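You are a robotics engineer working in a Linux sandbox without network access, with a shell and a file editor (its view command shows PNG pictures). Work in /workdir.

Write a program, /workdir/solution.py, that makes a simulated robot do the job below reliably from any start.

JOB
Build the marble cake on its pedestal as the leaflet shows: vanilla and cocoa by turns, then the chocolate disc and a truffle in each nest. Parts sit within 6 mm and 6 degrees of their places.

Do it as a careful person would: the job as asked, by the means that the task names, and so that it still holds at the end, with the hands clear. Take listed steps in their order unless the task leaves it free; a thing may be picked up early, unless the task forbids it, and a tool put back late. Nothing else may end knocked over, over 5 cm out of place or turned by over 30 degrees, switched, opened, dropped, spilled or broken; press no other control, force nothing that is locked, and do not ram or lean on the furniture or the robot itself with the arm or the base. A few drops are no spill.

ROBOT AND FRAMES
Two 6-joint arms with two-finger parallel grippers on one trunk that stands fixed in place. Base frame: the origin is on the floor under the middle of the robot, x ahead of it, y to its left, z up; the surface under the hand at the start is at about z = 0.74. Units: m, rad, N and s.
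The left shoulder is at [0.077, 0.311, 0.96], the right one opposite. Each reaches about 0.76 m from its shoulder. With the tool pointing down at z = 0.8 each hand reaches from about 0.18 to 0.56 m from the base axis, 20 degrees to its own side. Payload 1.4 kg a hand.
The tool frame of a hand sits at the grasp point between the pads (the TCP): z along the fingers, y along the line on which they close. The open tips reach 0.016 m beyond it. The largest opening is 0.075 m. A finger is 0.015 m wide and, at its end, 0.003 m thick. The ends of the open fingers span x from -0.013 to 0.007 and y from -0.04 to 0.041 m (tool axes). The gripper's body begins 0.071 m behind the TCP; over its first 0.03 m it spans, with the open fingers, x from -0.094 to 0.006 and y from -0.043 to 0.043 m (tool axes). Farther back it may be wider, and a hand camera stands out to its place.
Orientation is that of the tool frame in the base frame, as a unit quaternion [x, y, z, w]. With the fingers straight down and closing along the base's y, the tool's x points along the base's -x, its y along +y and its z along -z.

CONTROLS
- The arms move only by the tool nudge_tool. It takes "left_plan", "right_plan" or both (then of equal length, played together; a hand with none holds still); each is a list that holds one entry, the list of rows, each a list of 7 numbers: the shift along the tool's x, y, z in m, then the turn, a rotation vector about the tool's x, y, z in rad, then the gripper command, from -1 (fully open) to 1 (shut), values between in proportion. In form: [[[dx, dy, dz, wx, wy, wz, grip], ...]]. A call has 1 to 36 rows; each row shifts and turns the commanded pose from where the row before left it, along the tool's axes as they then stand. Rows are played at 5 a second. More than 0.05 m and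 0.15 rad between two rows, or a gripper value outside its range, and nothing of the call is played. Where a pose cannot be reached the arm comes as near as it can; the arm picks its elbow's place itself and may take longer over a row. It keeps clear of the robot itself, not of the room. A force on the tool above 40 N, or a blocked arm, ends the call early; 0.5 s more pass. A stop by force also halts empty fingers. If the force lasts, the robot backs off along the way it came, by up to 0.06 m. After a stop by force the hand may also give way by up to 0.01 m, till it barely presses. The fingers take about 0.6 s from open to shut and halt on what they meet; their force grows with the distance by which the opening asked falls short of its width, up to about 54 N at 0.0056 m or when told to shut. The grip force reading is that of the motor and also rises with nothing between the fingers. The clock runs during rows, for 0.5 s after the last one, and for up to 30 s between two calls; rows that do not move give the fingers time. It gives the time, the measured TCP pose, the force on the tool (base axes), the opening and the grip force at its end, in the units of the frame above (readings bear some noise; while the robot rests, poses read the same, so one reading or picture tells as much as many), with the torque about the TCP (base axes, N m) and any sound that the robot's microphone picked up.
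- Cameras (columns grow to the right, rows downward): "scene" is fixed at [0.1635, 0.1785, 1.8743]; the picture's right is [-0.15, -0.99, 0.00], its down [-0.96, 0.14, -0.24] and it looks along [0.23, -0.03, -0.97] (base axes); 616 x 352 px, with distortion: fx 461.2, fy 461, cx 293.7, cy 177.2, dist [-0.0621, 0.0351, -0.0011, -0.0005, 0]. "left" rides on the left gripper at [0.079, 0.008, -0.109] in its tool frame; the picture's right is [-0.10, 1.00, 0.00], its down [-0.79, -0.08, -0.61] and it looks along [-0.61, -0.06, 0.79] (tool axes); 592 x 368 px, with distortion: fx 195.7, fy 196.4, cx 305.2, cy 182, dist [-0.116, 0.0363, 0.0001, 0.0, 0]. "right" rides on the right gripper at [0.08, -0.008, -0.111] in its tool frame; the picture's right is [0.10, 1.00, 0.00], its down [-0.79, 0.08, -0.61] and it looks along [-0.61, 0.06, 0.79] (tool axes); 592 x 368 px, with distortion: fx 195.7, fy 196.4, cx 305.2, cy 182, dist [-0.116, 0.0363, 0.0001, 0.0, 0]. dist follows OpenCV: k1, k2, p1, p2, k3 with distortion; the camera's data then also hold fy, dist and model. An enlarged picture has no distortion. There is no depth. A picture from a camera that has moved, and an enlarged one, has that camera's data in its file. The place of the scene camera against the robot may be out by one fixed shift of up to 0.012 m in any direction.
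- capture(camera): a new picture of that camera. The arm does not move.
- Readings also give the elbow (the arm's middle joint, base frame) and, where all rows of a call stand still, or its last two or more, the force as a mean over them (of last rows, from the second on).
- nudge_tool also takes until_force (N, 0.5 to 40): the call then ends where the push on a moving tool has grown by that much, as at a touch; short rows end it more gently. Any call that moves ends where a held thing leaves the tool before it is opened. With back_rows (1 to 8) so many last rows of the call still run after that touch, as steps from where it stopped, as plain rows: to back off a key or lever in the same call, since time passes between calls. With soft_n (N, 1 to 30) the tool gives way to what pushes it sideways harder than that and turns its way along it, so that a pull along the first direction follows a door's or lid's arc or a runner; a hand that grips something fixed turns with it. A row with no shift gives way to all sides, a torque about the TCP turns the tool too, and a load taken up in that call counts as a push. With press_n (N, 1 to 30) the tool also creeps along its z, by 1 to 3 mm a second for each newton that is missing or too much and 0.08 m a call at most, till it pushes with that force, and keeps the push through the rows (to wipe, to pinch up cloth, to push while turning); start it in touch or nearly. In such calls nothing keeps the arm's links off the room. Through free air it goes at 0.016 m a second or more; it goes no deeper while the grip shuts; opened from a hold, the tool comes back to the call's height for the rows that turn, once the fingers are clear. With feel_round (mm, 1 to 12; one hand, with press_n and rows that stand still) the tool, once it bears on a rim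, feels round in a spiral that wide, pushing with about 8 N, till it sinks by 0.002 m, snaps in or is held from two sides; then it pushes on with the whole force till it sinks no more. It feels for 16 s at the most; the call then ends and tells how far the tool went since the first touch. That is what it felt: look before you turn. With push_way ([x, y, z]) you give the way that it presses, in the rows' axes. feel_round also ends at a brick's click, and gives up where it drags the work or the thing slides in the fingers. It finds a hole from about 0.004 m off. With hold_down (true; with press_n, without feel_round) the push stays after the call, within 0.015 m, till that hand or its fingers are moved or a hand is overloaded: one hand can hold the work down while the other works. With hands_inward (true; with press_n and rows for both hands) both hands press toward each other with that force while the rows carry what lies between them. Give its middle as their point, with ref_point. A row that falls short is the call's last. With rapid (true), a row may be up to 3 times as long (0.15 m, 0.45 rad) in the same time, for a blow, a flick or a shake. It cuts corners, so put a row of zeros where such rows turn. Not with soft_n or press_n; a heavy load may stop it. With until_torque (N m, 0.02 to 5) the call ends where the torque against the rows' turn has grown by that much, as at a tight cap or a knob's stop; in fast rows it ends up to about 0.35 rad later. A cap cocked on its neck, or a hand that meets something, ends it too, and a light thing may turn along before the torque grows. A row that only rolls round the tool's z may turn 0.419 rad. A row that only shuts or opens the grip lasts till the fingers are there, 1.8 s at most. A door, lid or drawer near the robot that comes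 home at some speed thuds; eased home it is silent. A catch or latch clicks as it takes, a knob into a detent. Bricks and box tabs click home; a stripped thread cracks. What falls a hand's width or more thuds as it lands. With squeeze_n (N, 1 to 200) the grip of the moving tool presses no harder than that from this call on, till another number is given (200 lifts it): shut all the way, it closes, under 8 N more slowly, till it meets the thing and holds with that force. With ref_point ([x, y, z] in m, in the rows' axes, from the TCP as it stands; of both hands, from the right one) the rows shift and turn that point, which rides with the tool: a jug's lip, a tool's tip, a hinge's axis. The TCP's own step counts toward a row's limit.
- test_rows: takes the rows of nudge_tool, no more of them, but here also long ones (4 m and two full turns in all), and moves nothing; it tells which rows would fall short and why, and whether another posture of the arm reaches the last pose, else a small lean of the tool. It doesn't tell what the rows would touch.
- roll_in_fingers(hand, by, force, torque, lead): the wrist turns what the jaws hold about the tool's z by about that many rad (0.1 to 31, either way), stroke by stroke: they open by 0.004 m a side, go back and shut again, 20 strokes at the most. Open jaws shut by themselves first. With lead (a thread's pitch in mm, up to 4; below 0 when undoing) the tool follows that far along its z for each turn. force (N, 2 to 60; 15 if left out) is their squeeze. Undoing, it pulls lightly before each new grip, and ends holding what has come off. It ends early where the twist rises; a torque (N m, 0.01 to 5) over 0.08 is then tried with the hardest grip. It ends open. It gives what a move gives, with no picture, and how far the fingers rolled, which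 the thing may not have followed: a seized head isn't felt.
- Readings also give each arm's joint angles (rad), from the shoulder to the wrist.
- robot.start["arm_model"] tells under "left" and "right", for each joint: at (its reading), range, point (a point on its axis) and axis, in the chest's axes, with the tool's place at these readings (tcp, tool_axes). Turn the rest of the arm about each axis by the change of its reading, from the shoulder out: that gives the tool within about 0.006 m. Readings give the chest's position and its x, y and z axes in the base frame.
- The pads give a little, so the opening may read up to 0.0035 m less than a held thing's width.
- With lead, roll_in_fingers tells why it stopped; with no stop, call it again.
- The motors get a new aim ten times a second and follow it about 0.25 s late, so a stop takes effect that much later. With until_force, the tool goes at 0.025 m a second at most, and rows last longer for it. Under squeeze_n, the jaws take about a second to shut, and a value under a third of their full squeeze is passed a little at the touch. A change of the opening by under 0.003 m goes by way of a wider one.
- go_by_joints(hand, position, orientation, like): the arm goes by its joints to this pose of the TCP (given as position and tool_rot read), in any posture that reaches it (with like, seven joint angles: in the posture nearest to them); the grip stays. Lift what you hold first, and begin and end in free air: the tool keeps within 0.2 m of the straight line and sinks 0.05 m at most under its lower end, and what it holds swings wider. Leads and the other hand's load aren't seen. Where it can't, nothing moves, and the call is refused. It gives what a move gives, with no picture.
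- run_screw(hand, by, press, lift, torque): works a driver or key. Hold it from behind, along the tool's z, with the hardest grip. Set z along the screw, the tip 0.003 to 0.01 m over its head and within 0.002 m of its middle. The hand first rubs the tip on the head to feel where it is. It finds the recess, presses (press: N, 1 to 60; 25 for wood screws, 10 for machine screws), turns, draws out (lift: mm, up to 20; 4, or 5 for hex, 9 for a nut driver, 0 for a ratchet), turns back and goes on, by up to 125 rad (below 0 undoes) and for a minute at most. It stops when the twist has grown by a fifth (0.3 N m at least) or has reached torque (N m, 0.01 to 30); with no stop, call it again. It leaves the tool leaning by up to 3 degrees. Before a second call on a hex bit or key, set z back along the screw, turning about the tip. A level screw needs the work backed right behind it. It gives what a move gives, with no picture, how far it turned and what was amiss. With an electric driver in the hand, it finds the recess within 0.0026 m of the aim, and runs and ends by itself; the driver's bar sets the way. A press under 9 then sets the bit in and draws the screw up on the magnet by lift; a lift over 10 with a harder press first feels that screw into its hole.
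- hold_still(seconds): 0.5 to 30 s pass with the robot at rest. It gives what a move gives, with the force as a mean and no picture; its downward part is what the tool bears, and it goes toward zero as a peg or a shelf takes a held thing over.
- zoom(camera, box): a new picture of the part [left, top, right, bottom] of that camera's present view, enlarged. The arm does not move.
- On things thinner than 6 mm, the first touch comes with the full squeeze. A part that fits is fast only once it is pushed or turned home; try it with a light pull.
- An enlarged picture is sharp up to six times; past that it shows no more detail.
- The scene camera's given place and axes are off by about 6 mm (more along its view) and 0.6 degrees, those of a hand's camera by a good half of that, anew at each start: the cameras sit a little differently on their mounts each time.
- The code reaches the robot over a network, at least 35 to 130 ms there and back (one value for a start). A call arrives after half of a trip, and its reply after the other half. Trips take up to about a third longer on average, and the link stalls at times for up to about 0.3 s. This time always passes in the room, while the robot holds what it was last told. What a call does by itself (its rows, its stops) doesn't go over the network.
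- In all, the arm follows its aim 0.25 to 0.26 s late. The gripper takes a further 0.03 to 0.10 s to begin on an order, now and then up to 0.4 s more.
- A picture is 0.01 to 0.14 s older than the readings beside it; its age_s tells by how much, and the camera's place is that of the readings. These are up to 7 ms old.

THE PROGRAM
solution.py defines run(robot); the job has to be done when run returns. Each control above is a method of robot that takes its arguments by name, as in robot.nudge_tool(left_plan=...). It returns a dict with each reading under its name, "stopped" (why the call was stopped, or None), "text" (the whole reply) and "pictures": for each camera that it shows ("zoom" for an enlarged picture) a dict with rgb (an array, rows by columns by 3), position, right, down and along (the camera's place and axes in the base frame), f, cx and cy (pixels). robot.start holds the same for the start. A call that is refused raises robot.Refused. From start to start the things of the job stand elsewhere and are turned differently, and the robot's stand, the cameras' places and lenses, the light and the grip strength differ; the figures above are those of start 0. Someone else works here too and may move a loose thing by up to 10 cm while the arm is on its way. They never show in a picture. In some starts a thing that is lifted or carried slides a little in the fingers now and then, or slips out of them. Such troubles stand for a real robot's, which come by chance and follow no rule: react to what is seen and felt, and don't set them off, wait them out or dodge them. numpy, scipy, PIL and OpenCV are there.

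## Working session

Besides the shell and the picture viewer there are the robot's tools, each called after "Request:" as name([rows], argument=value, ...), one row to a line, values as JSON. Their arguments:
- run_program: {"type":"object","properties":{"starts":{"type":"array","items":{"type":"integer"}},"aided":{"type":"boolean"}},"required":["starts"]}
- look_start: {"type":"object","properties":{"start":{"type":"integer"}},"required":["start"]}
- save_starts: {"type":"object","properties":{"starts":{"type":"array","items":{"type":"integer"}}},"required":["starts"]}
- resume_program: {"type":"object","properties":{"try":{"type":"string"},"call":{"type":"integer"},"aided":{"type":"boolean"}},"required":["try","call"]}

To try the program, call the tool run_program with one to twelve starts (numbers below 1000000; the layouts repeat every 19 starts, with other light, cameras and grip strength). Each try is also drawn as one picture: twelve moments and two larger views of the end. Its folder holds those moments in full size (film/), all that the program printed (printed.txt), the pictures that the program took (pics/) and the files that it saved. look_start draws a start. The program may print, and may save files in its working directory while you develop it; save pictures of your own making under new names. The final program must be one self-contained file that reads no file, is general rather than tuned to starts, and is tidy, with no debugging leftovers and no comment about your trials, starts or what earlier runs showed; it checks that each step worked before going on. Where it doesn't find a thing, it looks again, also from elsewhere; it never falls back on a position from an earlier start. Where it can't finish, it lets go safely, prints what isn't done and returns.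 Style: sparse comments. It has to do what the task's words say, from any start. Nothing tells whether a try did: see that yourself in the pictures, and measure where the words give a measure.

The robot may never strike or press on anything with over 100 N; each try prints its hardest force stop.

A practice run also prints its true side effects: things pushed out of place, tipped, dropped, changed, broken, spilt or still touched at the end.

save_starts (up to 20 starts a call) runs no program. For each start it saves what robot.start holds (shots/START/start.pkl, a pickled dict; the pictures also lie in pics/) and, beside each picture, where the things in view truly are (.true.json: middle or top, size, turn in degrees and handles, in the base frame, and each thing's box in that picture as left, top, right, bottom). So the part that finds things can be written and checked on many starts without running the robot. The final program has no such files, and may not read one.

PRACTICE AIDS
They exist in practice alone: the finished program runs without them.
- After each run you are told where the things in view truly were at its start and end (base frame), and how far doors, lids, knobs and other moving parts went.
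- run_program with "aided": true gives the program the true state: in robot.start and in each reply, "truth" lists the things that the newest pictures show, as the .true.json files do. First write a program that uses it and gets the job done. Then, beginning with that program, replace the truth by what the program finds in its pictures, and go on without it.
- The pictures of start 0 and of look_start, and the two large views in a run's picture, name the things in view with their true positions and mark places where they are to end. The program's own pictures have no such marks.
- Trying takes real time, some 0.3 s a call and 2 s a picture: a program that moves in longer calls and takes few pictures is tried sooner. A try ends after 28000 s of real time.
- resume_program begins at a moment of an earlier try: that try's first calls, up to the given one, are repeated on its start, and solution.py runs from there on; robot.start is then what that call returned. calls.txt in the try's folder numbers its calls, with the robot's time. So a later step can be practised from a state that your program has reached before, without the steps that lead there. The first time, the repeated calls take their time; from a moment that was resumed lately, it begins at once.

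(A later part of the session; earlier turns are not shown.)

```bash
cd /workdir; ls; ls my runs; cat my/kin.py; cat my/vis.py
```

```text
my
pics
runs
shots
solution.py
start0
my:
__pycache__
a.png
b.png
ex.py
f1.py
f2.py
fr.py
fr2.py
fr3.py
g1.py
g2.py
g3.py
g4.py
g5.py
kin.py
lay.py
mont.py
plot.py
pose_0_left.pkl
pose_0_right.pkl
pose_15_left.pkl
pose_15_right.pkl
pose_5_left.pkl
pose_5_right.pkl
pose_9_left.pkl
pose_9_right.pkl
v1.py
vis.py

runs:
002_start0
003_start8
004_start0
004_start15
004_start5
004_start9
005_start0
005_start15
005_start21
005_start31
005_start5
005_start9
import numpy as np
from scipy.spatial.transform import Rotation
DOWN=np.diag([-1.,1,-1])
def rot(v): return Rotation.from_rotvec(v).as_matrix()
def rotvec(R): return Rotation.from_matrix(R).as_rotvec()
def rx(a): return rot([a,0,0])
def ry(a): return rot([0,a,0])
def rz(a): return rot([0,0,a])
def pose(R=np.eye(3),p=(0,0,0)):
    T=np.eye(4);T[:3,:3]=R;T[:3,3]=p;return T
inv=np.linalg.inv
class Kin:
    def __init__(s,start,side):
        m=start['arm_model'][side]; keep=[0,1,3,4,5,6]
        P=np.array(m['point'])[keep]+start['chest position']; A=np.array(m['axis'])[keep]
        tool=pose(np.array(m['tool_axes']).T,np.add(m['tcp'],start['chest position']))
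        s.base=np.array([P[0,0],P[0,1],P[1,2]]); s.a0=np.linalg.norm(P[1]-s.base)
        s.l1=np.linalg.norm(P[2]-P[1]); s.l2=np.linalg.norm(P[3]-P[2])
        W=P[5]+A[5]*((P[4]-P[5])@A[5]); s.l3=np.linalg.norm(W-P[3])
        s.w=tool[:3,:3].T@(W-tool[:3,3])
        u=s.joints(tool); az=rz(u[0])
        s.sign=np.sign([A[0,2],A[1]@az[:,1],A[2]@az[:,1],A[3]@az[:,1],A[4]@az[:,0],-A[5]@tool[:3,2]])
        s.zero=u-s.sign*np.array(m['at'])[keep]
        s.range=np.sort(np.array(m['range'])[keep]*s.sign[:,None]+s.zero[:,None],1)
    def from_read(s,q): return s.sign*np.array(q)[[0,1,3,4,5,6]]+s.zero
    def joints(s,T):
        W=T[:3,3]+T[:3,:3]@s.w-s.base; az=np.arctan2(W[1],W[0])
        p,side,roll=Rotation.from_matrix(rz(-az)@T[:3,:3]@DOWN).as_euler('YXZ')
        r=np.hypot(W[0],W[1])-s.a0+s.l3*np.sin(p); h=W[2]+s.l3*np.cos(p)
        c=(r*r+h*h-s.l1**2-s.l2**2)/(2*s.l1*s.l2); el=np.arccos(np.clip(c,-1,1))
        sh=np.arctan2(r,h)-np.arctan2(s.l2*np.sin(el),s.l1+s.l2*np.cos(el))
        return np.array([az,sh,el,p-sh-el,side,roll])
    def tool(s,u):
        az,sh,el,q,side,roll=u; p=sh+el+q
        r=s.a0+s.l1*np.sin(sh)+s.l2*np.sin(sh+el)-s.l3*np.sin(p); h=s.l1*np.cos(sh)+s.l2*np.cos(sh+el)-s.l3*np.cos(p)
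        R=rz(az)@ry(p)@rx(side)@rz(roll)@DOWN
        return pose(R,s.base+[r*np.cos(az),r*np.sin(az),h]-R@s.w)
def read(r,side): return pose(Rotation.from_quat(r[side+'_tool_rot']).as_matrix(),r[side+'_position'])
import cv2
from kin import *
PLAIN,VANILLA,COCOA,PINK,BLUE,DARK=range(6)
def unit(v): return v/(np.linalg.norm(v,axis=-1,keepdims=True)+1e-12)
def apply(T,X): return np.asarray(X)@T[:3,:3].T+T[:3,3]
class Solid:
    """A closed (radius, height) outline in mm, turned about an upright axis."""
    def __init__(s,outline,colour=None,at=(0,0),n=72):
        s.v=np.array(outline,float)/1000; s.colour=colour; s.at=np.array([*at,0])/1000; s.n=n
        s.e=np.roll(s.v,-1,0)-s.v; s.normal=unit(s.e[:,::-1]*[1,-1])
        s.mid=np.array([0,0,(s.v[:,1].min()+s.v[:,1].max())/2]); s.bound=np.hypot(s.v[:,0],s.v[:,1]-s.mid[2]).max()
    def contour(s,eye):
        eye=eye-s.at; er=max(np.hypot(eye[0],eye[1]),1e-9); a0=np.arctan2(eye[1],eye[0])
        a=np.arange(s.n)*2*np.pi/s.n; nr,nz=s.normal.T; r,z=s.v.T
        front=nr[:,None]*(er*np.cos(a-a0)-r[:,None])+(nz*(eye[2]-z))[:,None]>0
        k,i=np.nonzero((front!=np.roll(front,1,0))&(r>0)[:,None])
        out=np.c_[np.cos(a[i]),np.sin(a[i])]; X=np.c_[out*r[k,None],z[k]]
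        m=(s.normal+np.roll(s.normal,1,0))[k]
        N=unit(np.cross(np.c_[-out[:,1],out[:,0],0*k],X-eye))
        N*=np.sign(np.sum(N*np.c_[out*m[:,:1],m[:,1]],1))[:,None]
        Xs,Ns=[X],[N]; step=2*np.pi*r.max()/s.n
        for k in np.nonzero((abs(nr)>1e-6)&(r+s.e[:,0]/2>0))[0]:
            c=(r[k]-nz[k]*(eye[2]-z[k])/nr[k])/er; count=int(np.hypot(*s.e[k])/step+0.5)
            if abs(c)<1 and count:
                p=s.v[k]+np.outer((np.arange(count)+.5)/count,s.e[k])
                for b in(a0+np.arccos(c),a0-np.arccos(c)):
                    Xs.append(np.c_[p[:,0]*np.cos(b),p[:,0]*np.sin(b),p[:,1]]); Ns.append(np.tile([nr[k]*np.cos(b),nr[k]*np.sin(b),nz[k]],(count,1)))
        return np.vstack(Xs)+s.at,np.vstack(Ns)
    def cast(s,eye,D):
        eye=eye-s.at; t=np.full(len(D),np.inf); c=s.mid-eye; along=D@c
        near=np.nonzero(c@c-along**2<s.bound**2)[0]
        if not len(near): return t
        D=D[near]; A=D[:,0]**2+D[:,1]**2; B=D[:,:2]@eye[:2]; C=eye[:2]@eye[:2]; best=t[near]
        with np.errstate(all='ignore'):
            for (r,z),(dr,dz) in zip(s.v,s.e):
                if dz==0:
                    h=(z-eye[2])/D[:,2]; u=(np.sqrt(A*h*h+2*B*h+C)-r)/dr
                elif r or dr:
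                    p=r+dr/dz*(eye[2]-z); q=dr/dz*D[:,2]; a,b=A-q*q,B-p*q
                    h=(-b-np.sign(dz)*np.sqrt(b*b-a*(C-p*p)))/a; u=(eye[2]+h*D[:,2]-z)/dz
                else: continue
                best=np.where((u>=0)&(u<=1)&(h>0)&(h<best),h,best)
        t[near]=best; return t
def ring(ri,ro,ct=1.5,cb=1.5,h=28):
    inner=[(ri+ct,h),(ri,h-ct),(ri,cb),(ri+cb,0)] if ri else [(0,h),(0,0)]
    return [(ro-cb,0),(ro,cb),(ro,h-ct),(ro-ct,h)]+inner
FINGER=[(.016,(-.005,.005),(0,.003)),(-.01,(-.022,.006),(.001,.008)),(-.055,(-.07,.006),(.002,.022)),(-.067,(-.094,.006),(.002,.022))]
SHAPES={}
def shapes(L=(44.5,65,2,1.5),S=(23,43,2,1.5),C=(21.4,2,1.5),P=(84,65.9,67.4,1.5),D=(66,5,46,12,17.2,8.5),T=(10.7,11,22.3)):
    SHAPES['large']=[Solid(ring(*L),n=96)]; SHAPES['small']=[Solid(ring(*S))]; SHAPES['core']=[Solid(ring(0,*C),n=60)]
    SHAPES['truffle']=[Solid([(0,0),(T[0],0)]+[(T[0]*np.cos(a),T[1]+(T[2]-T[1])*np.sin(a)) for a in np.arange(8)*np.pi/16]+[(0,T[2])],n=48)]
    SHAPES['pedestal']=[Solid([(0,30),(60,30),(P[0]-3,35),(P[0],40-P[3]),(P[0]-P[3]*.7,40),(0,40)],n=120),Solid([(P[1],40),(P[2],40),(P[2],40.1),(P[1],40.1)],PLAIN,n=72)]
    SHAPES['disc']=[Solid([(0,0),(D[0]-.5,0),(D[0],1),(D[0],D[1]-1.2),(D[0]-1.2,D[1]),(12.5,D[1]),(12.5,19),(8.5,27),(0,35)],n=96)]+[
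        Solid([(D[3]+1.2,D[5]-1.8),(D[4]-1.2,D[5]-1.8),(D[4],D[5]),(D[4]-1.2,D[5]+1.8),(D[3]+1.2,D[5]+1.8),(D[3],D[5])],PLAIN,(D[2]*np.cos(a),D[2]*np.sin(a)),24) for a in np.arange(5)*2*np.pi/5]
shapes()
class Thing:
    def __init__(s,kind,colour,T): s.kind,s.colour,s.T=kind,colour,T
def from_truth(t):
    n=t['name']; kind=[k for k in SHAPES if k in n and 'tray' not in n]
    if not kind: return None
    col=VANILLA if 'vanilla' in n else PINK if 'pink' in n else BLUE if 'pedestal' in n else COCOA
    return Thing(kind[0],col,pose(rz(np.radians(t['yaw']+90)),[*t['centre'][:2],t['foot_top_z'][0]]))
def white(rgb):
    px=rgb[::3,::3].reshape(-1,3).astype(float)+1; L=np.log(px); ab=L[:,:2]-L[:,1:]
    ok=(px[:,1]>np.percentile(px[:,1],50))&(px.max(1)<250); c=np.array([.08,.08])
    for w in(.25,.12,.06,.06): c=np.median(ab[ok&(np.linalg.norm(ab-c,axis=1)<w)],0)
    level=np.median(px[ok&(np.linalg.norm(ab-c,axis=1)<.06),1])
    return level*np.exp([c[0],0,-c[1]])
def ramp(x,a,b): return np.clip((x-a)/(b-a),0,1)
def membership(c,colour):
    L=np.log(c+0.02); a,b=L[...,0]-L[...,1],L[...,1]-L[...,2]; g=c[...,1]
    if colour==VANILLA: return ramp(b,.22,.42)*ramp(b-1.3*a,0,.15)
    if colour==COCOA: return ramp(a,.14,.28)*ramp(1.3*a-b,-.05,.1)*ramp(b/np.maximum(a,.1),.0,.2)*ramp(g,.6,.45)
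    if colour==PINK: return ramp(a,.22,.42)*ramp(b,.1,.0)*ramp(c[...,0],.25,.4)
    if colour==BLUE: return ramp(-a-b,.12,.28)
    return ramp(c.max(-1),.5,.4)*ramp(np.hypot(a,b),.25,.15)
class View:
    def __init__(s,p,wb=None):
        s.rgb=p['rgb']; s.f=p['f']; s.c=np.array([p['cx'],p['cy']])-.5
        if 'dist' in p:
            K=np.array([[p['f'],0,p['cx']],[0,p['fy'],p['cy']],[0,0,1]]); K2=K.copy(); K2[1,1]=p['f']
            s.rgb=cv2.undistort(s.rgb,K,np.array(p['dist']),None,K2)
        R=np.array([p['right'],p['down'],p['along']]).T; u,_,v=np.linalg.svd(R)
        s.T=pose(u@v,p['position']); s.img=(s.rgb/(white(s.rgb) if wb is None else wb)).astype(np.float32)
        s.mask=np.zeros(s.img.shape[:2],np.uint8)
    def hide_gripper(s,tool,opening,margin=.004):
        blocks=[[(x,y,z) for x in(-.094,.006) for y in(-.06,.06) for z in(-.066,-.13)]]
        for sg in(-1,1):
            cuts=[[(x,sg*(opening/2+y),z) for x in xs for y in ys] for z,xs,ys in FINGER]
            blocks+=[a+b for a,b in zip(cuts,cuts[1:])]
        for b in blocks:
            h=cv2.convexHull(np.round(s.project(apply(tool,b))).astype(np.int32))
            cv2.fillConvexPoly(s.mask,h,1); cv2.polylines(s.mask,[h],True,1,int(2*margin*s.f/.13)+1)
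    def clear(s,uv):
        ok=s.inside(uv); i=np.round(uv[ok]).astype(int); ok[ok]=s.mask[i[:,1],i[:,0]]==0; return ok
    def project(s,X):
        Y=(X-s.T[:3,3])@s.T[:3,:3]; return s.c+s.f*Y[...,:2]/np.maximum(Y[...,2:],1e-4)
    def inside(s,uv,m=2): return (uv[...,0]>m)&(uv[...,1]>m)&(uv[...,0]<s.img.shape[1]-1-m)&(uv[...,1]<s.img.shape[0]-1-m)
    def sample(s,uv): return cv2.remap(s.img,uv.astype(np.float32),None,cv2.INTER_LINEAR,borderMode=cv2.BORDER_REPLICATE)
def cast(things,eye,D):
    depth=np.full(len(D),np.inf); colour=np.zeros(len(D),int); owner=np.full(len(D),-1)
    for i,t in enumerate(things):
        e=(eye-t.T[:3,3])@t.T[:3,:3]; d=D@t.T[:3,:3]
        for s in SHAPES[t.kind]:
            h=s.cast(e,d); m=h<depth; depth[m]=h[m]; owner[m]=i; colour[m]=t.colour if s.colour is None else s.colour
    return depth,colour,owner
def outline(view,thing,others):
    eye=view.T[:3,3]; e=apply(inv(thing.T),eye)
    parts=[s.contour(e) for s in SHAPES[thing.kind]]
    X=apply(thing.T,np.vstack([p[0] for p in parts])); N=np.vstack([p[1] for p in parts])@thing.T[:3,:3].T
    ok=view.clear(view.project(X)); X,N=X[ok],N[ok]; n=len(X)
    depth,col,own=cast([thing]+[o for o in others if o is not thing],eye,unit(np.vstack([X-3e-4*N,X+3e-4*N])-eye))
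    dist=np.linalg.norm(X-eye,axis=1)
    ok=(own[:n]==0)&(depth[n:]>dist-.002)&(col[:n]!=col[n:])
    return X[ok],N[ok],col[:n][ok],col[n:][ok]
def edges(view,X,N,cin,cout,reach):
    """Offset along N of the colour edge near each outline point."""
    uv=view.project(X); n=(view.project(X+1e-4*N)-uv)/1e-4; px=1/np.linalg.norm(n,axis=1)
    half=int(np.clip(reach/np.median(px),2,60))+5; o=np.arange(-half,half+1)
    c=view.sample(uv[:,None]+o[:,None]*(n*px[:,None])[:,None])
    m=np.zeros(c.shape[:2],np.float32); key=np.where(cin!=PLAIN,cin,cout)
    for k in np.unique(key): m[key==k]=membership(c[key==k],k)
    m[cin==PLAIN]*=-1
    step=cv2.filter2D(m,-1,np.array([[.25,.45,.3,0,-.3,-.45,-.25]]),borderType=cv2.BORDER_REPLICATE)
    g=np.linalg.norm(np.gradient(c,axis=1),axis=2)
    sc=np.maximum(step,0)*np.sqrt(g)*(1-.4*(o/half)**2); sc[:,:4]=0; sc[:,-4:]=0
    i=np.arange(len(X)); j=np.clip(sc.argmax(1),4,2*half-4); q=step[i,j]
    j=j+np.stack([g[i,j+d] for d in(-1,0,1)]).argmax(0)-1
    a,b,d=g[i,j-1],g[i,j],g[i,j+1]; sub=np.clip(.5*(a-d)/np.minimum(a-2*b+d,-1e-6),-.7,.7)
    return (o[j]+sub)*px,px,q>.3
def fit(view,group,others,prior,reaches,move_view=False,dbg=None):
    c=view.T[:3,3].copy() if move_view else group[0].T[:3,3].copy(); x=np.zeros(6); P=np.diag(1/np.array(prior,float)**2)
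    for reach in reaches:
        parts=[outline(view,t,others) for t in group]; X,N,ci,co=[np.concatenate(p) for p in zip(*parts)]
        if len(X)<8: return 0,None
        r,px,ok=edges(view,X,N,ci,co,reach); J=np.c_[N,np.cross(X-c,N)]; d=np.zeros(6); sig=np.hypot(px,3e-4)*2
        for scale in(1,.6,.35,.2,.2):
            w=ok/(1+((r-J@d)/np.maximum(scale*reach,px*.8))**2)**2/sig**2
            H=J.T@(J*w[:,None])+P; d=np.linalg.solve(H,J.T@(w*r)-P@x)
        x+=d; R=rot(d[3:]); M=pose(R,c+d[:3]-R@c)
        if move_view: view.T=inv(M)@view.T; c=view.T[:3,3].copy()
        else:
            for t in group: t.T=M@t.T
            c=c+d[:3]
    res=r-J@d
    if dbg is not None: dbg.update(X=X,N=N,r=r,res=res,ok=ok,px=px)
    return np.mean(ok&(abs(res)<1.2*px+4e-4)),np.linalg.inv(H)
def draw(view,things,k=2,reach=.002):
    im=cv2.resize(view.rgb,None,fx=k,fy=k,interpolation=cv2.INTER_CUBIC)
    for t in things:
        X,N,ci,co=outline(view,t,things)
        if not len(X): continue
        r,px,ok=edges(view,X,N,ci,co,reach)
        for p,g in zip(view.project(X),ok&(abs(r)<1.2*px+4e-4)): cv2.circle(im,tuple(np.round((p+.5)*k-.5).astype(int)),1,(0,255,0) if g else (255,0,255),-1)
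    return im
```

```bash
cd /workdir; cat my/ex.py; cat my/g4.py; cat my/f2.py; cat my/lay.py; cat my/mont.py; cat solution.py
```

```text
from kin import *
class Ex:
    def __init__(s,robot,side,log): s.robot,s.side,s.log=robot,side,log; s.K=Kin(robot.start,side); s.cmd=read(robot.start,side); s.r=robot.start; s.g=-1
    def at(s,p,yaw=0,tilt=0):
        az=np.arctan2(p[1]-s.K.base[1],p[0]-s.K.base[0]); return pose(rz(az+yaw)@ry(-tilt)@DOWN,p)
    def q(s): return s.K.joints(read(s.r,s.side))
    def send(s,path,tag,**kw):
        rows=[]
        for T in path:
            D=inv(s.cmd)@T; rows.append([*map(float,D[:3,3]),*map(float,rotvec(D[:3,:3])),float(s.g)]); s.cmd=T
        s.r=r=s.robot.nudge_tool(**{s.side+'_plan':[rows]},**kw)
        if r['stopped']: print(r['stopped'])
        s.log.append(dict(side=s.side,tag=tag,cmd=s.cmd,path=path,r={k:v for k,v in r.items() if k!='truth'}))
    def pic(s,box): s.log[-1].setdefault('pics',[]).append(s.robot.zoom(camera=s.side,box=box)['pictures']['zoom'])
    def go(s,T,tag='go',still=1):
        K=s.K; a,b=K.joints(s.cmd),K.joints(T)
        n=int(max(np.linalg.norm(T[:3,3]-s.cmd[:3,3])/0.03,np.abs(a-b).max()/0.08,np.linalg.norm(rotvec(T[:3,:3]@s.cmd[:3,:3].T))/0.1))+1
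        s.send([K.tool(a+(b-a)*(i+1)/n) for i in range(n)]+[T]*still,tag)
import sys,pickle,json; sys.path.insert(0,'/workdir/my')
from vis import *
np.set_printoptions(precision=1,suppress=True,linewidth=220)
OFF={(0,'left'):[-1.08,-0.84,-10.3,3.08,2.77,-2.16],(5,'left'):[-1.19,2.71,-1.7,3.15,0.3,-2.59],(15,'left'):[-2.11,3.47,-3.15,-2.06,0.76,5.53],(9,'left'):[0.44,2.57,5.48,-0.1,-2.83,-1.31]}
def twist(A,B): return np.r_[A[:3,3]-B[:3,3],rotvec(A[:3,:3]@B[:3,:3].T)]
def jac(K,u): T=K.tool(u); return np.array([twist(K.tool(u+1e-5*e),T)/1e-5 for e in np.eye(6)]).T
def skew(v): return np.cross(np.eye(3),v)
for (s,side),o in OFF.items():
    st,log=pickle.load(open(f'runs/004_start{s}/log.pkl','rb')); o=np.array(o)/1e3
    K=Kin(st,side); R=pickle.load(open(f'my/pose_{s}_{side}.pkl','rb')); Y=[];F={k:[] for k in('joint','toolr','toolt','baser','baset','play','grav','scale')}
    for e in R:
        T=e['tool']; tt=e['T']@inv(pose(rot(o[3:]),o[:3]))@inv(e['T0'])@T; u=K.joints(T); lag=K.joints(e['cmd'])-u; J=jac(K,u); Z=np.zeros((3,3))
        Y.append(twist(tt,T)); F['joint'].append(J); F['toolr'].append(np.r_[Z,T[:3,:3]]); F['toolt'].append(np.r_[T[:3,:3],Z])
        F['baset'].append(np.r_[np.eye(3),Z]); F['baser'].append(np.r_[-skew(T[:3,3]-K.base),np.eye(3)]); F['scale'].append(J*(u-[0,.4,1.4,-2,0,0]))
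        F['play'].append(J*np.clip(lag/[.004,.02,.02,.015,.01,.012],-1,1))
        r1=K.l1*np.sin(u[1]); r2=K.l2*np.sin(u[1]+u[2]); r3=-.13*np.sin(u[1:4].sum())
        F['grav'].append(J[:,1:4]*[r1*1.5+r2+r3*.5,r2+r3*.5,r3*.5])
    Y=np.array(Y); w=np.tile([1/.0004]*3+[1/.0015]*3,len(Y)); pr=dict(joint=.02,toolr=.05,toolt=.005,baser=.01,baset=.005,play=.003,grav=.03,scale=.02)
    tags=np.array([e['tag'] for e in R]); print(s,side,[np.round(white(e['pic']['rgb'])) for e in log if 'pic' in e and e['side']==side][::8])
    for use in(['joint','toolr','toolt','play','scale'],['joint','toolr','toolt','play','baset','baser','grav'],list(pr)):
        A=np.hstack([np.vstack(F[k]) for k in use]); p=np.concatenate([[pr[k]]*F[k][0].shape[1] for k in use])
        x=np.linalg.solve((A*w[:,None]).T@(A*w[:,None])+np.diag(1/p**2),(A*w[:,None]).T@(Y.ravel()*w)); res=(Y.ravel()-A@x).reshape(-1,6)
        xs=np.split(np.round(1e3*x,1),np.cumsum([F[k][0].shape[1] for k in use]))
        print('   far',1e3*res[tags=='far'].std(0),'rand',1e3*res[tags=='rand'].std(0),*([f'{k}{v.tolist()}' for k,v in zip(use,xs)] if len(use)<8 else []))
import sys,pickle,json; sys.path.insert(0,'/workdir/my')
from vis import *; from mont import *
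from scipy.optimize import least_squares
np.set_printoptions(precision=2,suppress=True,linewidth=220)
data=[];cams=[]
for s in(0,5,15,9,21,31):
    st,log=pickle.load(open(f'runs/005_start{s}/log.pkl','rb'))
    for side in('left','right'):
        cams.append((s,side)); wb=white(st['pictures'][side]['rgb']); M=inv(read(st,side))@View(st['pictures'][side]).T
        for e,w in zip([e for e in log if e['side']==side and e['tag']=='finger'],(0,.022,.049,.075)):
            v=View(e['pics'][0],wb); v.T=M; data.append((len(cams)-1,v,w,e['r'][side+'_opening']))
# vertices: inner far edge high, inner tip far, tip near inner, tip near outer, outer knee, outer high
V0=np.array([[-30,1.3,-19],[-5,0,16],[4,0,16],[4,2.8,16],[6,7,-10],[6,14,-32]],float); off=np.zeros((len(cams),6))
def lines(V,w,sg):
    P=V*[1,sg,1]/1e3+[0,sg*w/2,0]; X=[];Tn=[];K=[]
    for k,n in((0,20),(1,6),(2,3),(3,16),(4,12)):
        if k<2 and w<.03: continue
        u=np.linspace(.1,.9,n) if k!=2 else np.linspace(.35,.65,n)
        X.append(P[k]+np.outer(u,P[k+1]-P[k])); Tn.append(np.tile((P[k+1]-P[k])*sg,(n,1))); K+=[k]*n
    return np.vstack(X),np.vstack(Tn),K
def cam(v,o): return v.M@pose(rot(o[3:]/1e3),o[:3]/1e3)
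for _,v,_,_ in data: v.M=v.T.copy()
V=V0.copy()
for reach in(.005,.004,.002,.001,.001):
    obs=[]
    for c,v,w,_ in data:
        v.T=cam(v,off[c])
        for sg in(-1,1):
            X,Tn,K=lines(V,w,sg); N=unit(np.cross(Tn,X-v.T[:3,3])); r,px,ok=edges(v,X,N,np.full(len(X),DARK),np.zeros(len(X),int),reach)
            obs.append((c,v,w,sg,unit(apply(inv(v.T),X+r[:,None]*N)),ok&v.inside(v.project(X))))
    def res(x):
        V=x[:18].reshape(6,3); o=x[18:].reshape(-1,6); out=[]
        for c,v,w,sg,d,ok in obs:
            T=cam(v,o[c]); X,Tn,K=lines(V,w,sg); N=unit(np.cross(Tn,X-T[:3,3])); r=np.sum(N*(d@T[:3,:3].T),1)[ok]*554/.5; out.append(np.sign(r)*np.sqrt(np.log1p(r*r)))
        pri=np.full((6,3),3.); pri[1:4,2]=.05; pri[0,2]=pri[5,2]=.01; pri[4:,0]=.3
        return np.concatenate(out+[((V-V0)/pri).ravel(),(o/[2,2,4,4,4,4]).ravel(),[(V[2,0]-V[3,0])*10]])
    sol=least_squares(res,np.r_[V.ravel(),off.ravel()],max_nfev=8); V=sol.x[:18].reshape(6,3); off=sol.x[18:].reshape(-1,6); print(np.median(abs(sol.fun)),np.mean([o[5].mean() for o in obs]))
print(V)
for c,o in zip(cams,off): print(c,o)
print(off.mean(0))
import json,pickle,numpy as np
ab={'cake pedestal':'P','large vanilla ring':'LV','large cocoa ring':'LC','small cocoa ring':'sc','small vanilla ring':'sv','vanilla core':'cv','cocoa core':'cc','marbled chocolate disc':'D','pink truffle':'t'}
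def things(s):
    out=[]
    for c in('scene','left','right'):
        for t in json.load(open(f'shots/{s}/pics/000_{c}.true.json'))['things']:
            if not any(o['name']==t['name'] and o['centre']==t['centre'] for o in out): out.append(t)
    return out
if __name__=='__main__':
  for s in range(19):
    T=things(s)
    st=pickle.load(open(f'shots/{s}/start.pkl','rb'))
    print(s,len(T),'cam',st['pictures']['scene']['position'],'f',st['pictures']['scene']['f'],'L',st['left_position'],'R',st['right_position'],st['chest position'])
    print('   ',' '.join(f"{ab.get(t['name'],t['name'])}({t['centre'][0]:.2f},{t['centre'][1]:.2f})" for t in sorted(T,key=lambda t:t['name'])))
    print('   ',{ab.get(t['name'],t['name']):(t['size'][0],t['size'][2]) for t in T}, sorted({t['foot_top_z'][0] for t in T}),{t['tilt'] for t in T})
import sys
from PIL import Image, ImageDraw
def mont(files,out,cols=2,scale=1.0,label=True):
    ims=[Image.open(f).convert('RGB') if isinstance(f,str) else f for f in files]
    ims=[i.resize((int(i.width*scale),int(i.height*scale)),Image.LANCZOS) for i in ims]
    w=max(i.width for i in ims);h=max(i.height for i in ims)
    rows=(len(ims)+cols-1)//cols
    M=Image.new('RGB',(w*cols,h*rows))
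    for k,i in enumerate(ims):
        M.paste(i,((k%cols)*w,(k//cols)*h))
        if label and isinstance(files[k],str):
            ImageDraw.Draw(M).text(((k%cols)*w+2,(k//cols)*h+2),files[k][-34:],fill=(0,255,0))
    M.save(out)
if __name__=='__main__':
    mont(sys.argv[4:],sys.argv[1],int(sys.argv[2]),float(sys.argv[3]))
import sys,pickle,time; sys.path.insert(0,'/workdir/my')
from ex import *
def run(robot):
    rng=np.random.default_rng(int(time.time()*1e3)%10000); log=[]
    tr=robot.start['truth']; P=np.array([t['centre'] for t in tr if 'pedestal' in t['name']][0]); D=np.array([t['centre'] for t in tr if 'disc' in t['name']][0])
    for side in('right','left'):
        a=Ex(robot,side,log); K=a.K
        a.go(a.at([P[0]-.04,P[1],0.86],0,0.0) if side=='left' else a.at([P[0],-.15,.9],0,.3))
        for g in(1,.4,-.3,-1):
            a.g=g; a.send([a.cmd]*3,'finger'); a.pic([205,110,405,234])
    a.go(a.at([D[0]+.02,D[1],0.84],0,0.1)); a.pic([130,0,480,218]); a.pic([225,50,385,150])
    a.go(a.at([D[0]-.06,D[1],0.82],0,0.1)); a.pic([130,0,480,218]); a.pic([205,90,405,214])
    H=a.at([P[0],P[1],0.87],0,0.15); a.go(H); u0=K.joints(H)
    d=np.array([.008,.022,.02,.017,.013,.015])
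    for js in([0,1],[2,5],[3,4],[3,4]):
        for i in range(45):
            q=a.q(); hold=(1,2,4)[i%3]; A=np.zeros(6)
            for j in js: A[j]=(d[j]*.6+rng.uniform(0,.028))*(1 if rng.normal(0,.015)<u0[j]-q[j] else -1)
            end=q+np.sign(A)*np.maximum(abs(A)-d,0)
            a.send([K.tool(q+A)]*hold+[K.tool(end)],('pulse',hold,A))
    pickle.dump((dict(robot.start),log),open('log.pkl','wb'))
```

View /workdir/start0/pics/000_scene.png

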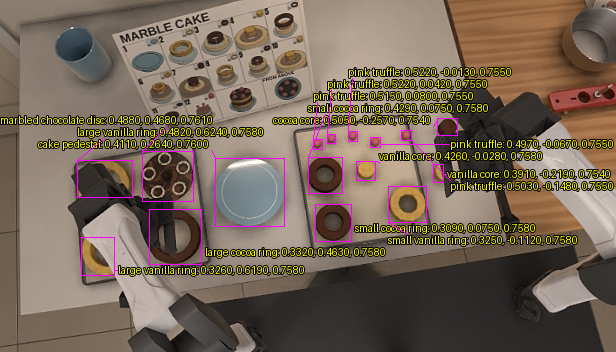

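View /workdir/start0/pics/000_left.png

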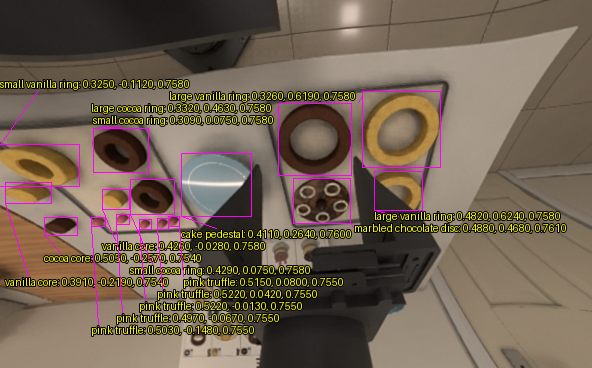

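```bash
cd /workdir; python my/lay.py | cut -c1-420 | grep -v "^    {" ; cat shots/0/pics/000_scene.true.json | head -c 2500; ls runs/005_start0 runs/005_start0/pics pics
```

```text
0 16 cam [0.1635 0.1785 1.8743] f 461.2 L [0.2677, 0.4584, 0.9694] R [0.2925, -0.1596, 1.0208] [-0.0001, 0.0001, 0.9601]
    P(0.41,0.26) cc(0.51,-0.26) LC(0.33,0.46) LV(0.33,0.62) LV(0.48,0.62) D(0.49,0.47) t(0.52,0.08) t(0.52,0.04) t(0.52,-0.01) t(0.50,-0.07) t(0.50,-0.15) sc(0.31,0.07) sc(0.43,0.07) sv(0.33,-0.11) cv(0.43,-0.03) cv(0.39,-0.22)
1 16 cam [0.1126 1.2451 1.5904] f 461.2 L [0.3061, 0.1362, 0.974] R [0.3069, -0.1306, 0.9729] [0.0, 0.0, 0.96]
    P(0.48,0.20) cc(0.42,-0.09) LC(0.36,0.42) LV(0.36,0.57) LV(0.52,0.57) D(0.51,0.41) t(0.55,0.04) t(0.57,-0.01) t(0.57,-0.06) t(0.57,-0.12) t(0.57,-0.17) sc(0.36,0.03) sc(0.48,0.03) sv(0.35,-0.29) cv(0.34,0.18) cv(0.52,-0.25)
2 16 cam [0.2479 1.0387 1.2227] f 393.9 L [0.2571, 0.0874, 1.0169] R [0.328, -0.2191, 0.9736] [0.0001, -0.0, 0.9601]
    P(0.43,0.17) cc(0.49,-0.34) LC(0.31,0.36) LV(0.31,0.52) LV(0.46,0.52) D(0.46,0.36) t(0.52,-0.00) t(0.52,-0.06) t(0.52,-0.11) t(0.52,-0.17) t(0.53,-0.21) sc(0.31,-0.03) sc(0.43,-0.10) sv(0.31,-0.14) cv(0.27,0.16) cv(0.29,-0.30)
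3 16 cam [ 0.026  -0.6826  1.2542] f 451.5 L [0.2803, 0.4363, 0.9958] R [0.3339, -0.2144, 0.9724] [0.0001, 0.0001, 0.9601]
    P(0.36,0.20) cc(0.41,-0.11) LC(0.26,0.43) LV(0.27,0.59) LV(0.43,0.57) D(0.41,0.42) t(0.47,0.05) t(0.47,-0.01) t(0.47,-0.06) t(0.47,-0.12) t(0.47,-0.17) sc(0.26,0.03) sc(0.38,0.03) sv(0.26,-0.10) cv(0.29,-0.26) cv(0.30,-0.18)
4 16 cam [ 0.3859 -0.7528  1.4424] f 354.0 L [0.2961, 0.4041, 0.97] R [0.2787, -0.1823, 1.0057] [-0.0002, -0.0, 0.96]
    P(0.44,0.17) cc(0.55,-0.36) LC(0.39,0.37) LV(0.39,0.52) LV(0.54,0.52) D(0.54,0.37) t(0.57,-0.00) t(0.57,-0.06) t(0.57,-0.11) t(0.57,-0.17) t(0.58,-0.28) sc(0.36,-0.03) sc(0.48,-0.03) sv(0.36,-0.14) cv(0.40,-0.33) cv(0.38,-0.24)
5 16 cam [-0.0148  0.8855  1.403 ] f 365.0 L [0.2681, 0.0561, 0.9761] R [0.3076, -0.2473, 0.9743] [-0.0, 0.0001, 0.96]
    P(0.31,0.15) cc(0.42,-0.33) LC(0.27,0.36) LV(0.26,0.52) LV(0.42,0.52) D(0.43,0.37) t(0.47,-0.00) t(0.49,-0.05) t(0.47,-0.11) t(0.47,-0.17) t(0.45,-0.23) sc(0.26,-0.03) sc(0.38,-0.03) sv(0.26,-0.14) cv(0.41,-0.12) cv(0.34,-0.34)
6 16 cam [0.0065 0.316  1.8378] f 420.5 L [0.2924, 0.4098, 0.9707] R [0.282, -0.1792, 1.0032] [-0.0, 0.0, 0.9602]
    P(0.38,0.16) cc(0.27,-0.30) LC(0.26,0.37) LV(0.26,0.53) LV(0.41,0.53) D(0.42,0.38) t(0.46,-0.02) t(0.47,-0.06) t(0.47,-0.11) t(0.48,-0.16) t(0.47,-0.22) sc(0.26,-0.03) sc(0.38,-0.03) sv(0.43,-0.33) cv(0.31,-0.16) cv(0.38,-0.21)
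7 16 cam [0.1108 0.219  1.8385] f 416.5 L [0.2933, 0.4103, 0.9707] R [0.3249, -0.2249, 0.9725] [-0.0, -0.0001, 0.9598]
    P(0.43,0.15) cc(0.34,-0.35) LC(0.34,0.36) LV(0.33,0.51) LV(0.48,0.52) D(0.49,0.36) t(0.52,-0.00) t(0.54,-0.07) t(0.52,-0.11) t(0.52,-0.17) t(0.51,-0.24) sc(0.31,-0.03) sc(0.43,-0.03) sv(0.31,-0.16) cv(0.41,-0.12) cv(0.52,-0.31)
8 16 cam [0.0714 1.0274 1.0911] f 410.7 L [0.2654, 0.071, 0.9743] R [0.3173, -0.2347, 0.9728] [0.0001, -0.0001, 0.9601]
    P(0.36,0.17) cc(0.26,-0.23) LC(0.27,0.38) LV(0.28,0.54) LV(0.44,0.53) D(0.43,0.37) t(0.45,-0.01) t(0.47,-0.06) t(0.47,-0.11) t(0.47,-0.17) t(0.47,-0.22) sc(0.26,-0.03) sc(0.38,-0.03) sv(0.26,-0.14) cv(0.41,-0.14) cv(0.44,-0.31)
9 16 cam [ 0.084  -0.0071  1.8333] f 399.4 L [0.32, 0.0964, 0.9753] R [0.3312, -0.2172, 0.9729] [-0.0001, 0.0, 0.96]
    P(0.38,0.22) cc(0.39,-0.16) LC(0.27,0.42) LV(0.26,0.58) LV(0.41,0.59) D(0.42,0.43) t(0.47,0.05) t(0.47,-0.01) t(0.47,-0.06) t(0.47,-0.12) t(0.47,-0.17) sc(0.26,0.03) sc(0.38,0.03) sv(0.27,-0.13) cv(0.38,-0.08) cv(0.45,-0.25)
10 16 cam [ 0.1508 -0.4833  1.5351] f 396.4 L [0.2767, 0.441, 0.9709] R [0.3035, -0.1342, 0.9734] [0.0, 0.0002, 0.9601]
    P(0.47,0.22) cc(0.47,-0.25) LC(0.39,0.41) LV(0.39,0.56) LV(0.54,0.56) D(0.54,0.41) t(0.57,0.05) t(0.57,-0.02) t(0.57,-0.06) t(0.57,-0.12) t(0.57,-0.20) sc(0.36,0.03) sc(0.46,0.04) sv(0.36,-0.10) cv(0.35,-0.18) cv(0.47,-0.15)
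11 16 cam [0.051  0.374  1.8333] f 461.2 L [0.2552, 0.4705, 0.9715] R [0.2615, -0.0734, 0.9729] [0.0002, 0.0001, 0.96]
    P(0.42,0.26) cc(0.49,-0.20) LC(0.32,0.47) LV(0.31,0.62) LV(0.47,0.63) D(0.48,0.48) t(0.52,0.10) t(0.52,0.04) t(0.52,-0.01) t(0.52,-0.07) t(0.52,-0.12) sc(0.31,0.07) sc(0.43,0.07) sv(0.35,-0.25) cv(0.46,-0.08) cv(0.34,-0.03)
12 16 cam [-0.0775  1.225   1.5982] f 461.2 L [0.2973, 0.1517, 0.9728] R [0.345, -0.1966, 0.973] [-0.0001, -0.0001, 0.9602]
    P(0.43,0.26) cc(0.42,-0.07) LC(0.33,0.45) LV(0.33,0.61) LV(0.48,0.61) D(0.48,0.45) t(0.52,0.10) t(0.52,0.04) t(0.52,-0.01) t(0.52,-0.07) t(0.53,-0.14) sc(0.31,0.07) sc(0.42,0.05) sv(0.31,-0.04) cv(0.50,-0.20) cv(0.40,-0.20)
13 16 cam [ 0.0734 -0.7564  1.8144] f 461.2 L [0.3111, 0.1167, 0.9744] R [0.3064, -0.1276, 0.9733] [-0.0001, -0.0, 0.96]
    P(0.42,0.27) cc(0.40,-0.12) LC(0.31,0.47) LV(0.33,0.63) LV(0.48,0.62) D(0.47,0.46) t(0.51,0.08) t(0.51,0.03) t(0.53,-0.02) t(0.51,-0.07) t(0.52,-0.14) sc(0.31,0.07) sc(0.43,0.07) sv(0.31,-0.04) cv(0.45,-0.04) cv(0.46,-0.27)
14 16 cam [0.1289 0.1901 1.8616] f 315.9 L [0.2862, 0.4229, 0.9714] R [0.2838, -0.1753, 1.0018] [-0.0001, -0.0001, 0.96]
    P(0.38,0.20) cc(0.36,-0.13) LC(0.27,0.41) LV(0.27,0.57) LV(0.42,0.57) D(0.42,0.42) t(0.47,0.05) t(0.49,0.00) t(0.47,-0.06) t(0.48,-0.16) t(0.46,-0.24) sc(0.26,0.03) sc(0.38,0.03) sv(0.26,-0.10) cv(0.24,-0.25) cv(0.33,-0.25)
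15 16 cam [0.0394 0.9968 1.8777] f 461.2 L [0.3006, 0.1462, 0.9732] R [0.313, -0.1138, 0.9733] [-0.0, 0.0002, 0.96]
    P(0.48,0.20) cc(0.51,-0.08) LC(0.38,0.41) LV(0.39,0.57) LV(0.54,0.56) D(0.54,0.41) t(0.57,0.05) t(0.57,-0.01) t(0.58,-0.05) t(0.58,-0.13) t(0.57,-0.17) sc(0.36,0.03) sc(0.48,0.03) sv(0.45,-0.28) cv(0.31,0.18) cv(0.37,-0.18)
16 16 cam [0.0316 0.1782 1.8331] f 461.2 L [0.2871, 0.4257, 0.9693] R [0.3346, -0.2147, 0.9731] [0.0001, 0.0001, 0.9599]
    P(0.43,0.20) cc(0.46,-0.19) LC(0.33,0.40) LV(0.33,0.56) LV(0.48,0.56) D(0.48,0.40) t(0.52,0.04) t(0.52,-0.01) t(0.52,-0.06) t(0.52,-0.12) t(0.52,-0.17) sc(0.31,0.03) sc(0.43,0.03) sv(0.31,-0.10) cv(0.46,-0.29) cv(0.37,-0.32)
17 16 cam [-0.2179 -0.2949  1.5822] f 461.2 L [0.2985, 0.4056, 0.9733] R [0.31, -0.2453, 0.973] [0.0001, 0.0, 0.96]
    P(0.37,0.16) cc(0.28,-0.31) LC(0.28,0.35) LV(0.28,0.51) LV(0.44,0.51) D(0.44,0.36) t(0.47,-0.00) t(0.49,-0.07) t(0.47,-0.11) t(0.47,-0.17) t(0.47,-0.22) sc(0.26,-0.03) sc(0.38,-0.03) sv(0.26,-0.14) cv(0.35,-0.35) cv(0.41,-0.12)
18 16 cam [0.0362 0.0713 1.8236] f 461.2 L [0.269, 0.4595, 0.9703] R [0.2945, -0.1562, 0.9992] [0.0, 0.0002, 0.9601]
    P(0.43,0.26) cc(0.52,-0.20) LC(0.31,0.48) LV(0.33,0.64) LV(0.48,0.62) D(0.47,0.47) t(0.52,0.10) t(0.52,0.04) t(0.52,-0.01) t(0.52,-0.07) t(0.52,-0.12) sc(0.31,0.07) sc(0.43,0.07) sv(0.31,-0.04) cv(0.42,-0.05) cv(0.40,-0.24)
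{"time_s": 0.0, "things": [{"name": "cake pedestal", "centre": [0.411, 0.264, 0.76], "size": [0.168, 0.168, 0.04], "yaw": -86.0, "tilt": 0, "foot_top_z": [0.74, 0.78], "box": [215, 158, 284, 226]}, {"name": "large vanilla ring", "centre": [0.326, 0.619, 0.758], "size": [0.13, 0.13, 0.028], "yaw": -88.0, "tilt": 0, "foot_top_z": [0.744, 0.772], "box": [81, 237, 114, 275]}, {"name": "small cocoa ring", "centre": [0.309, 0.075, 0.758], "size": [0.086, 0.086, 0.028], "yaw": -90.0, "tilt": 0, "foot_top_z": [0.744, 0.772], "box": [315, 204, 351, 241]}, {"name": "vanilla core", "centre": [0.426, -0.028, 0.758], "size": [0.043, 0.043, 0.028], "yaw": -90.0, "tilt": 0, "foot_top_z": [0.744, 0.772], "box": [356, 161, 375, 180]}, {"name": "large cocoa ring", "centre": [0.332, 0.463, 0.758], "size": [0.13, 0.13, 0.028], "yaw": -88.0, "tilt": 0, "foot_top_z": [0.744, 0.772], "box": [149, 209, 201, 264]}, {"name": "small vanilla ring", "centre": [0.325, -0.112, 0.758], "size": [0.086, 0.086, 0.028], "yaw": -21.0, "tilt": 0, "foot_top_z": [0.744, 0.772], "box": [388, 186, 426, 222]}, {"name": "cocoa core", "centre": [0.505, -0.257, 0.754], "size": [0.043, 0.043, 0.028], "yaw": 73.0, "tilt": 0, "foot_top_z": [0.74, 0.768], "box": [437, 118, 457, 135]}, {"name": "large vanilla ring", "centre": [0.482, 0.624, 0.758], "size": [0.13, 0.13, 0.028], "yaw": -88.0, "tilt": 0, "foot_top_z": [0.744, 0.772], "box": [77, 160, 132, 197]}, {"name": "small cocoa ring", "centre": [0.429, 0.075, 0.758], "size": [0.086, 0.086, 0.028], "yaw": -90.0, "tilt": 0, "foot_top_z": [0.744, 0.772], "box": [308, 157, 342, 193]}, {"name": "vanilla core", "centre": [0.391, -0.219, 0.754], "size": [0.043, 0.043, 0.028], "yaw": -15.0, "tilt": 0, "foot_top_z": [0.74, 0.768], "box": [433, 164, 443, 182]}, {"name": "marbled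 chocolate disc", "centre": [0.488, 0.468, 0.761], "size": [0.132, 0.132, 0.035], "yaw": -88.0, "tilt": 0, "foot_top_z": [0.744, 0.779], "box": [142, 151, 193, 201]}, {"name": "pink truffle", "centre": [0.515, 0.08, 0.755], "size": [0.022, 0.022, 0.022], "yaw": -76.0, "tilt": 0, "foot_top_z": [0.744, 0.766], "box": [313, 139, 322, 149]}, {"name": "pink truffle", "centre": [0.522, 0.042, 0.755], "size": [0.022, 0.022, 0.022], "yaw": -90.0, "tilt": 0, "foot_top_z": [0.744, 0.766], "box": [327, 134, 335, 143]}, {"name": "pink truffle", "centre": [0.522, -0.013, 0.755], "size": [0.022, 0.022, 0.022], "yaw": -90.0, "tilt": 0, "foot_top_z": [0.744, 0.766], "box": [348, 131, 357, 141]}, {"name": pics:

runs/005_start0:
calls.txt
film
film.png
log.pkl
pics
printed.txt
solution.py

runs/005_start0/pics:
000_left.json
000_left.png
000_right.json
000_right.png
000_scene.json
000_scene.png
003_zoom.json
003_zoom.png
006_zoom.json
006_zoom.png
008_zoom.json
008_zoom.png
010_zoom.json
010_zoom.png
014_zoom.json
014_zoom.png
016_zoom.json
016_zoom.png
018_zoom.json
018_zoom.png
021_zoom.json
021_zoom.png
023_zoom.json
023_zoom.png
024_zoom.json
024_zoom.png
027_zoom.json
027_zoom.png
028_zoom.json
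028_zoom.png
```

```bash
cd /workdir; python my/mont.py my/a.png 2 1.0 runs/005_start0/pics/014_zoom.png runs/005_start0/pics/021_zoom.png runs/005_start0/pics/023_zoom.png runs/005_start0/pics/027_zoom.png; cat runs/005_start0/pics/027_zoom.json; head -30 runs/005_start0/calls.txt | cut -c1-200
```

```text
{"position": [0.3439, 0.4372, 0.9121], "right": [-0.307, 0.9517, 0.0064], "down": [0.7141, 0.2259, 0.6627], "along": [0.6292, 0.208, -0.7488], "f": 302.2, "cx": 296.2, "cy": 310.0, "age_s": 0.088}1 2.8 s nudge_tool
2 4.4 s nudge_tool
3 4.5 s zoom
4 6.0 s nudge_tool
5 6.1 s zoom
6 7.5 s nudge_tool
7 7.7 s zoom
8 9.1 s nudge_tool
9 9.2 s zoom
10 11.9 s nudge_tool
11 13.6 s nudge_tool
12 13.7 s zoom
13 15.1 s nudge_tool
14 15.2 s zoom
15 16.7 s nudge_tool
16 16.8 s zoom
17 18.2 s nudge_tool
18 18.3 s zoom
19 21.8 s nudge_tool
20 21.9 s zoom
21 22.0 s zoom
22 24.6 s nudge_tool
23 24.8 s zoom
24 24.9 s zoom
25 27.3 s nudge_tool
26 28.3 s nudge_tool
27 29.6 s nudge_tool
28 31.2 s nudge_tool
29 32.2 s nudge_tool
30 33.5 s nudge_tool
```

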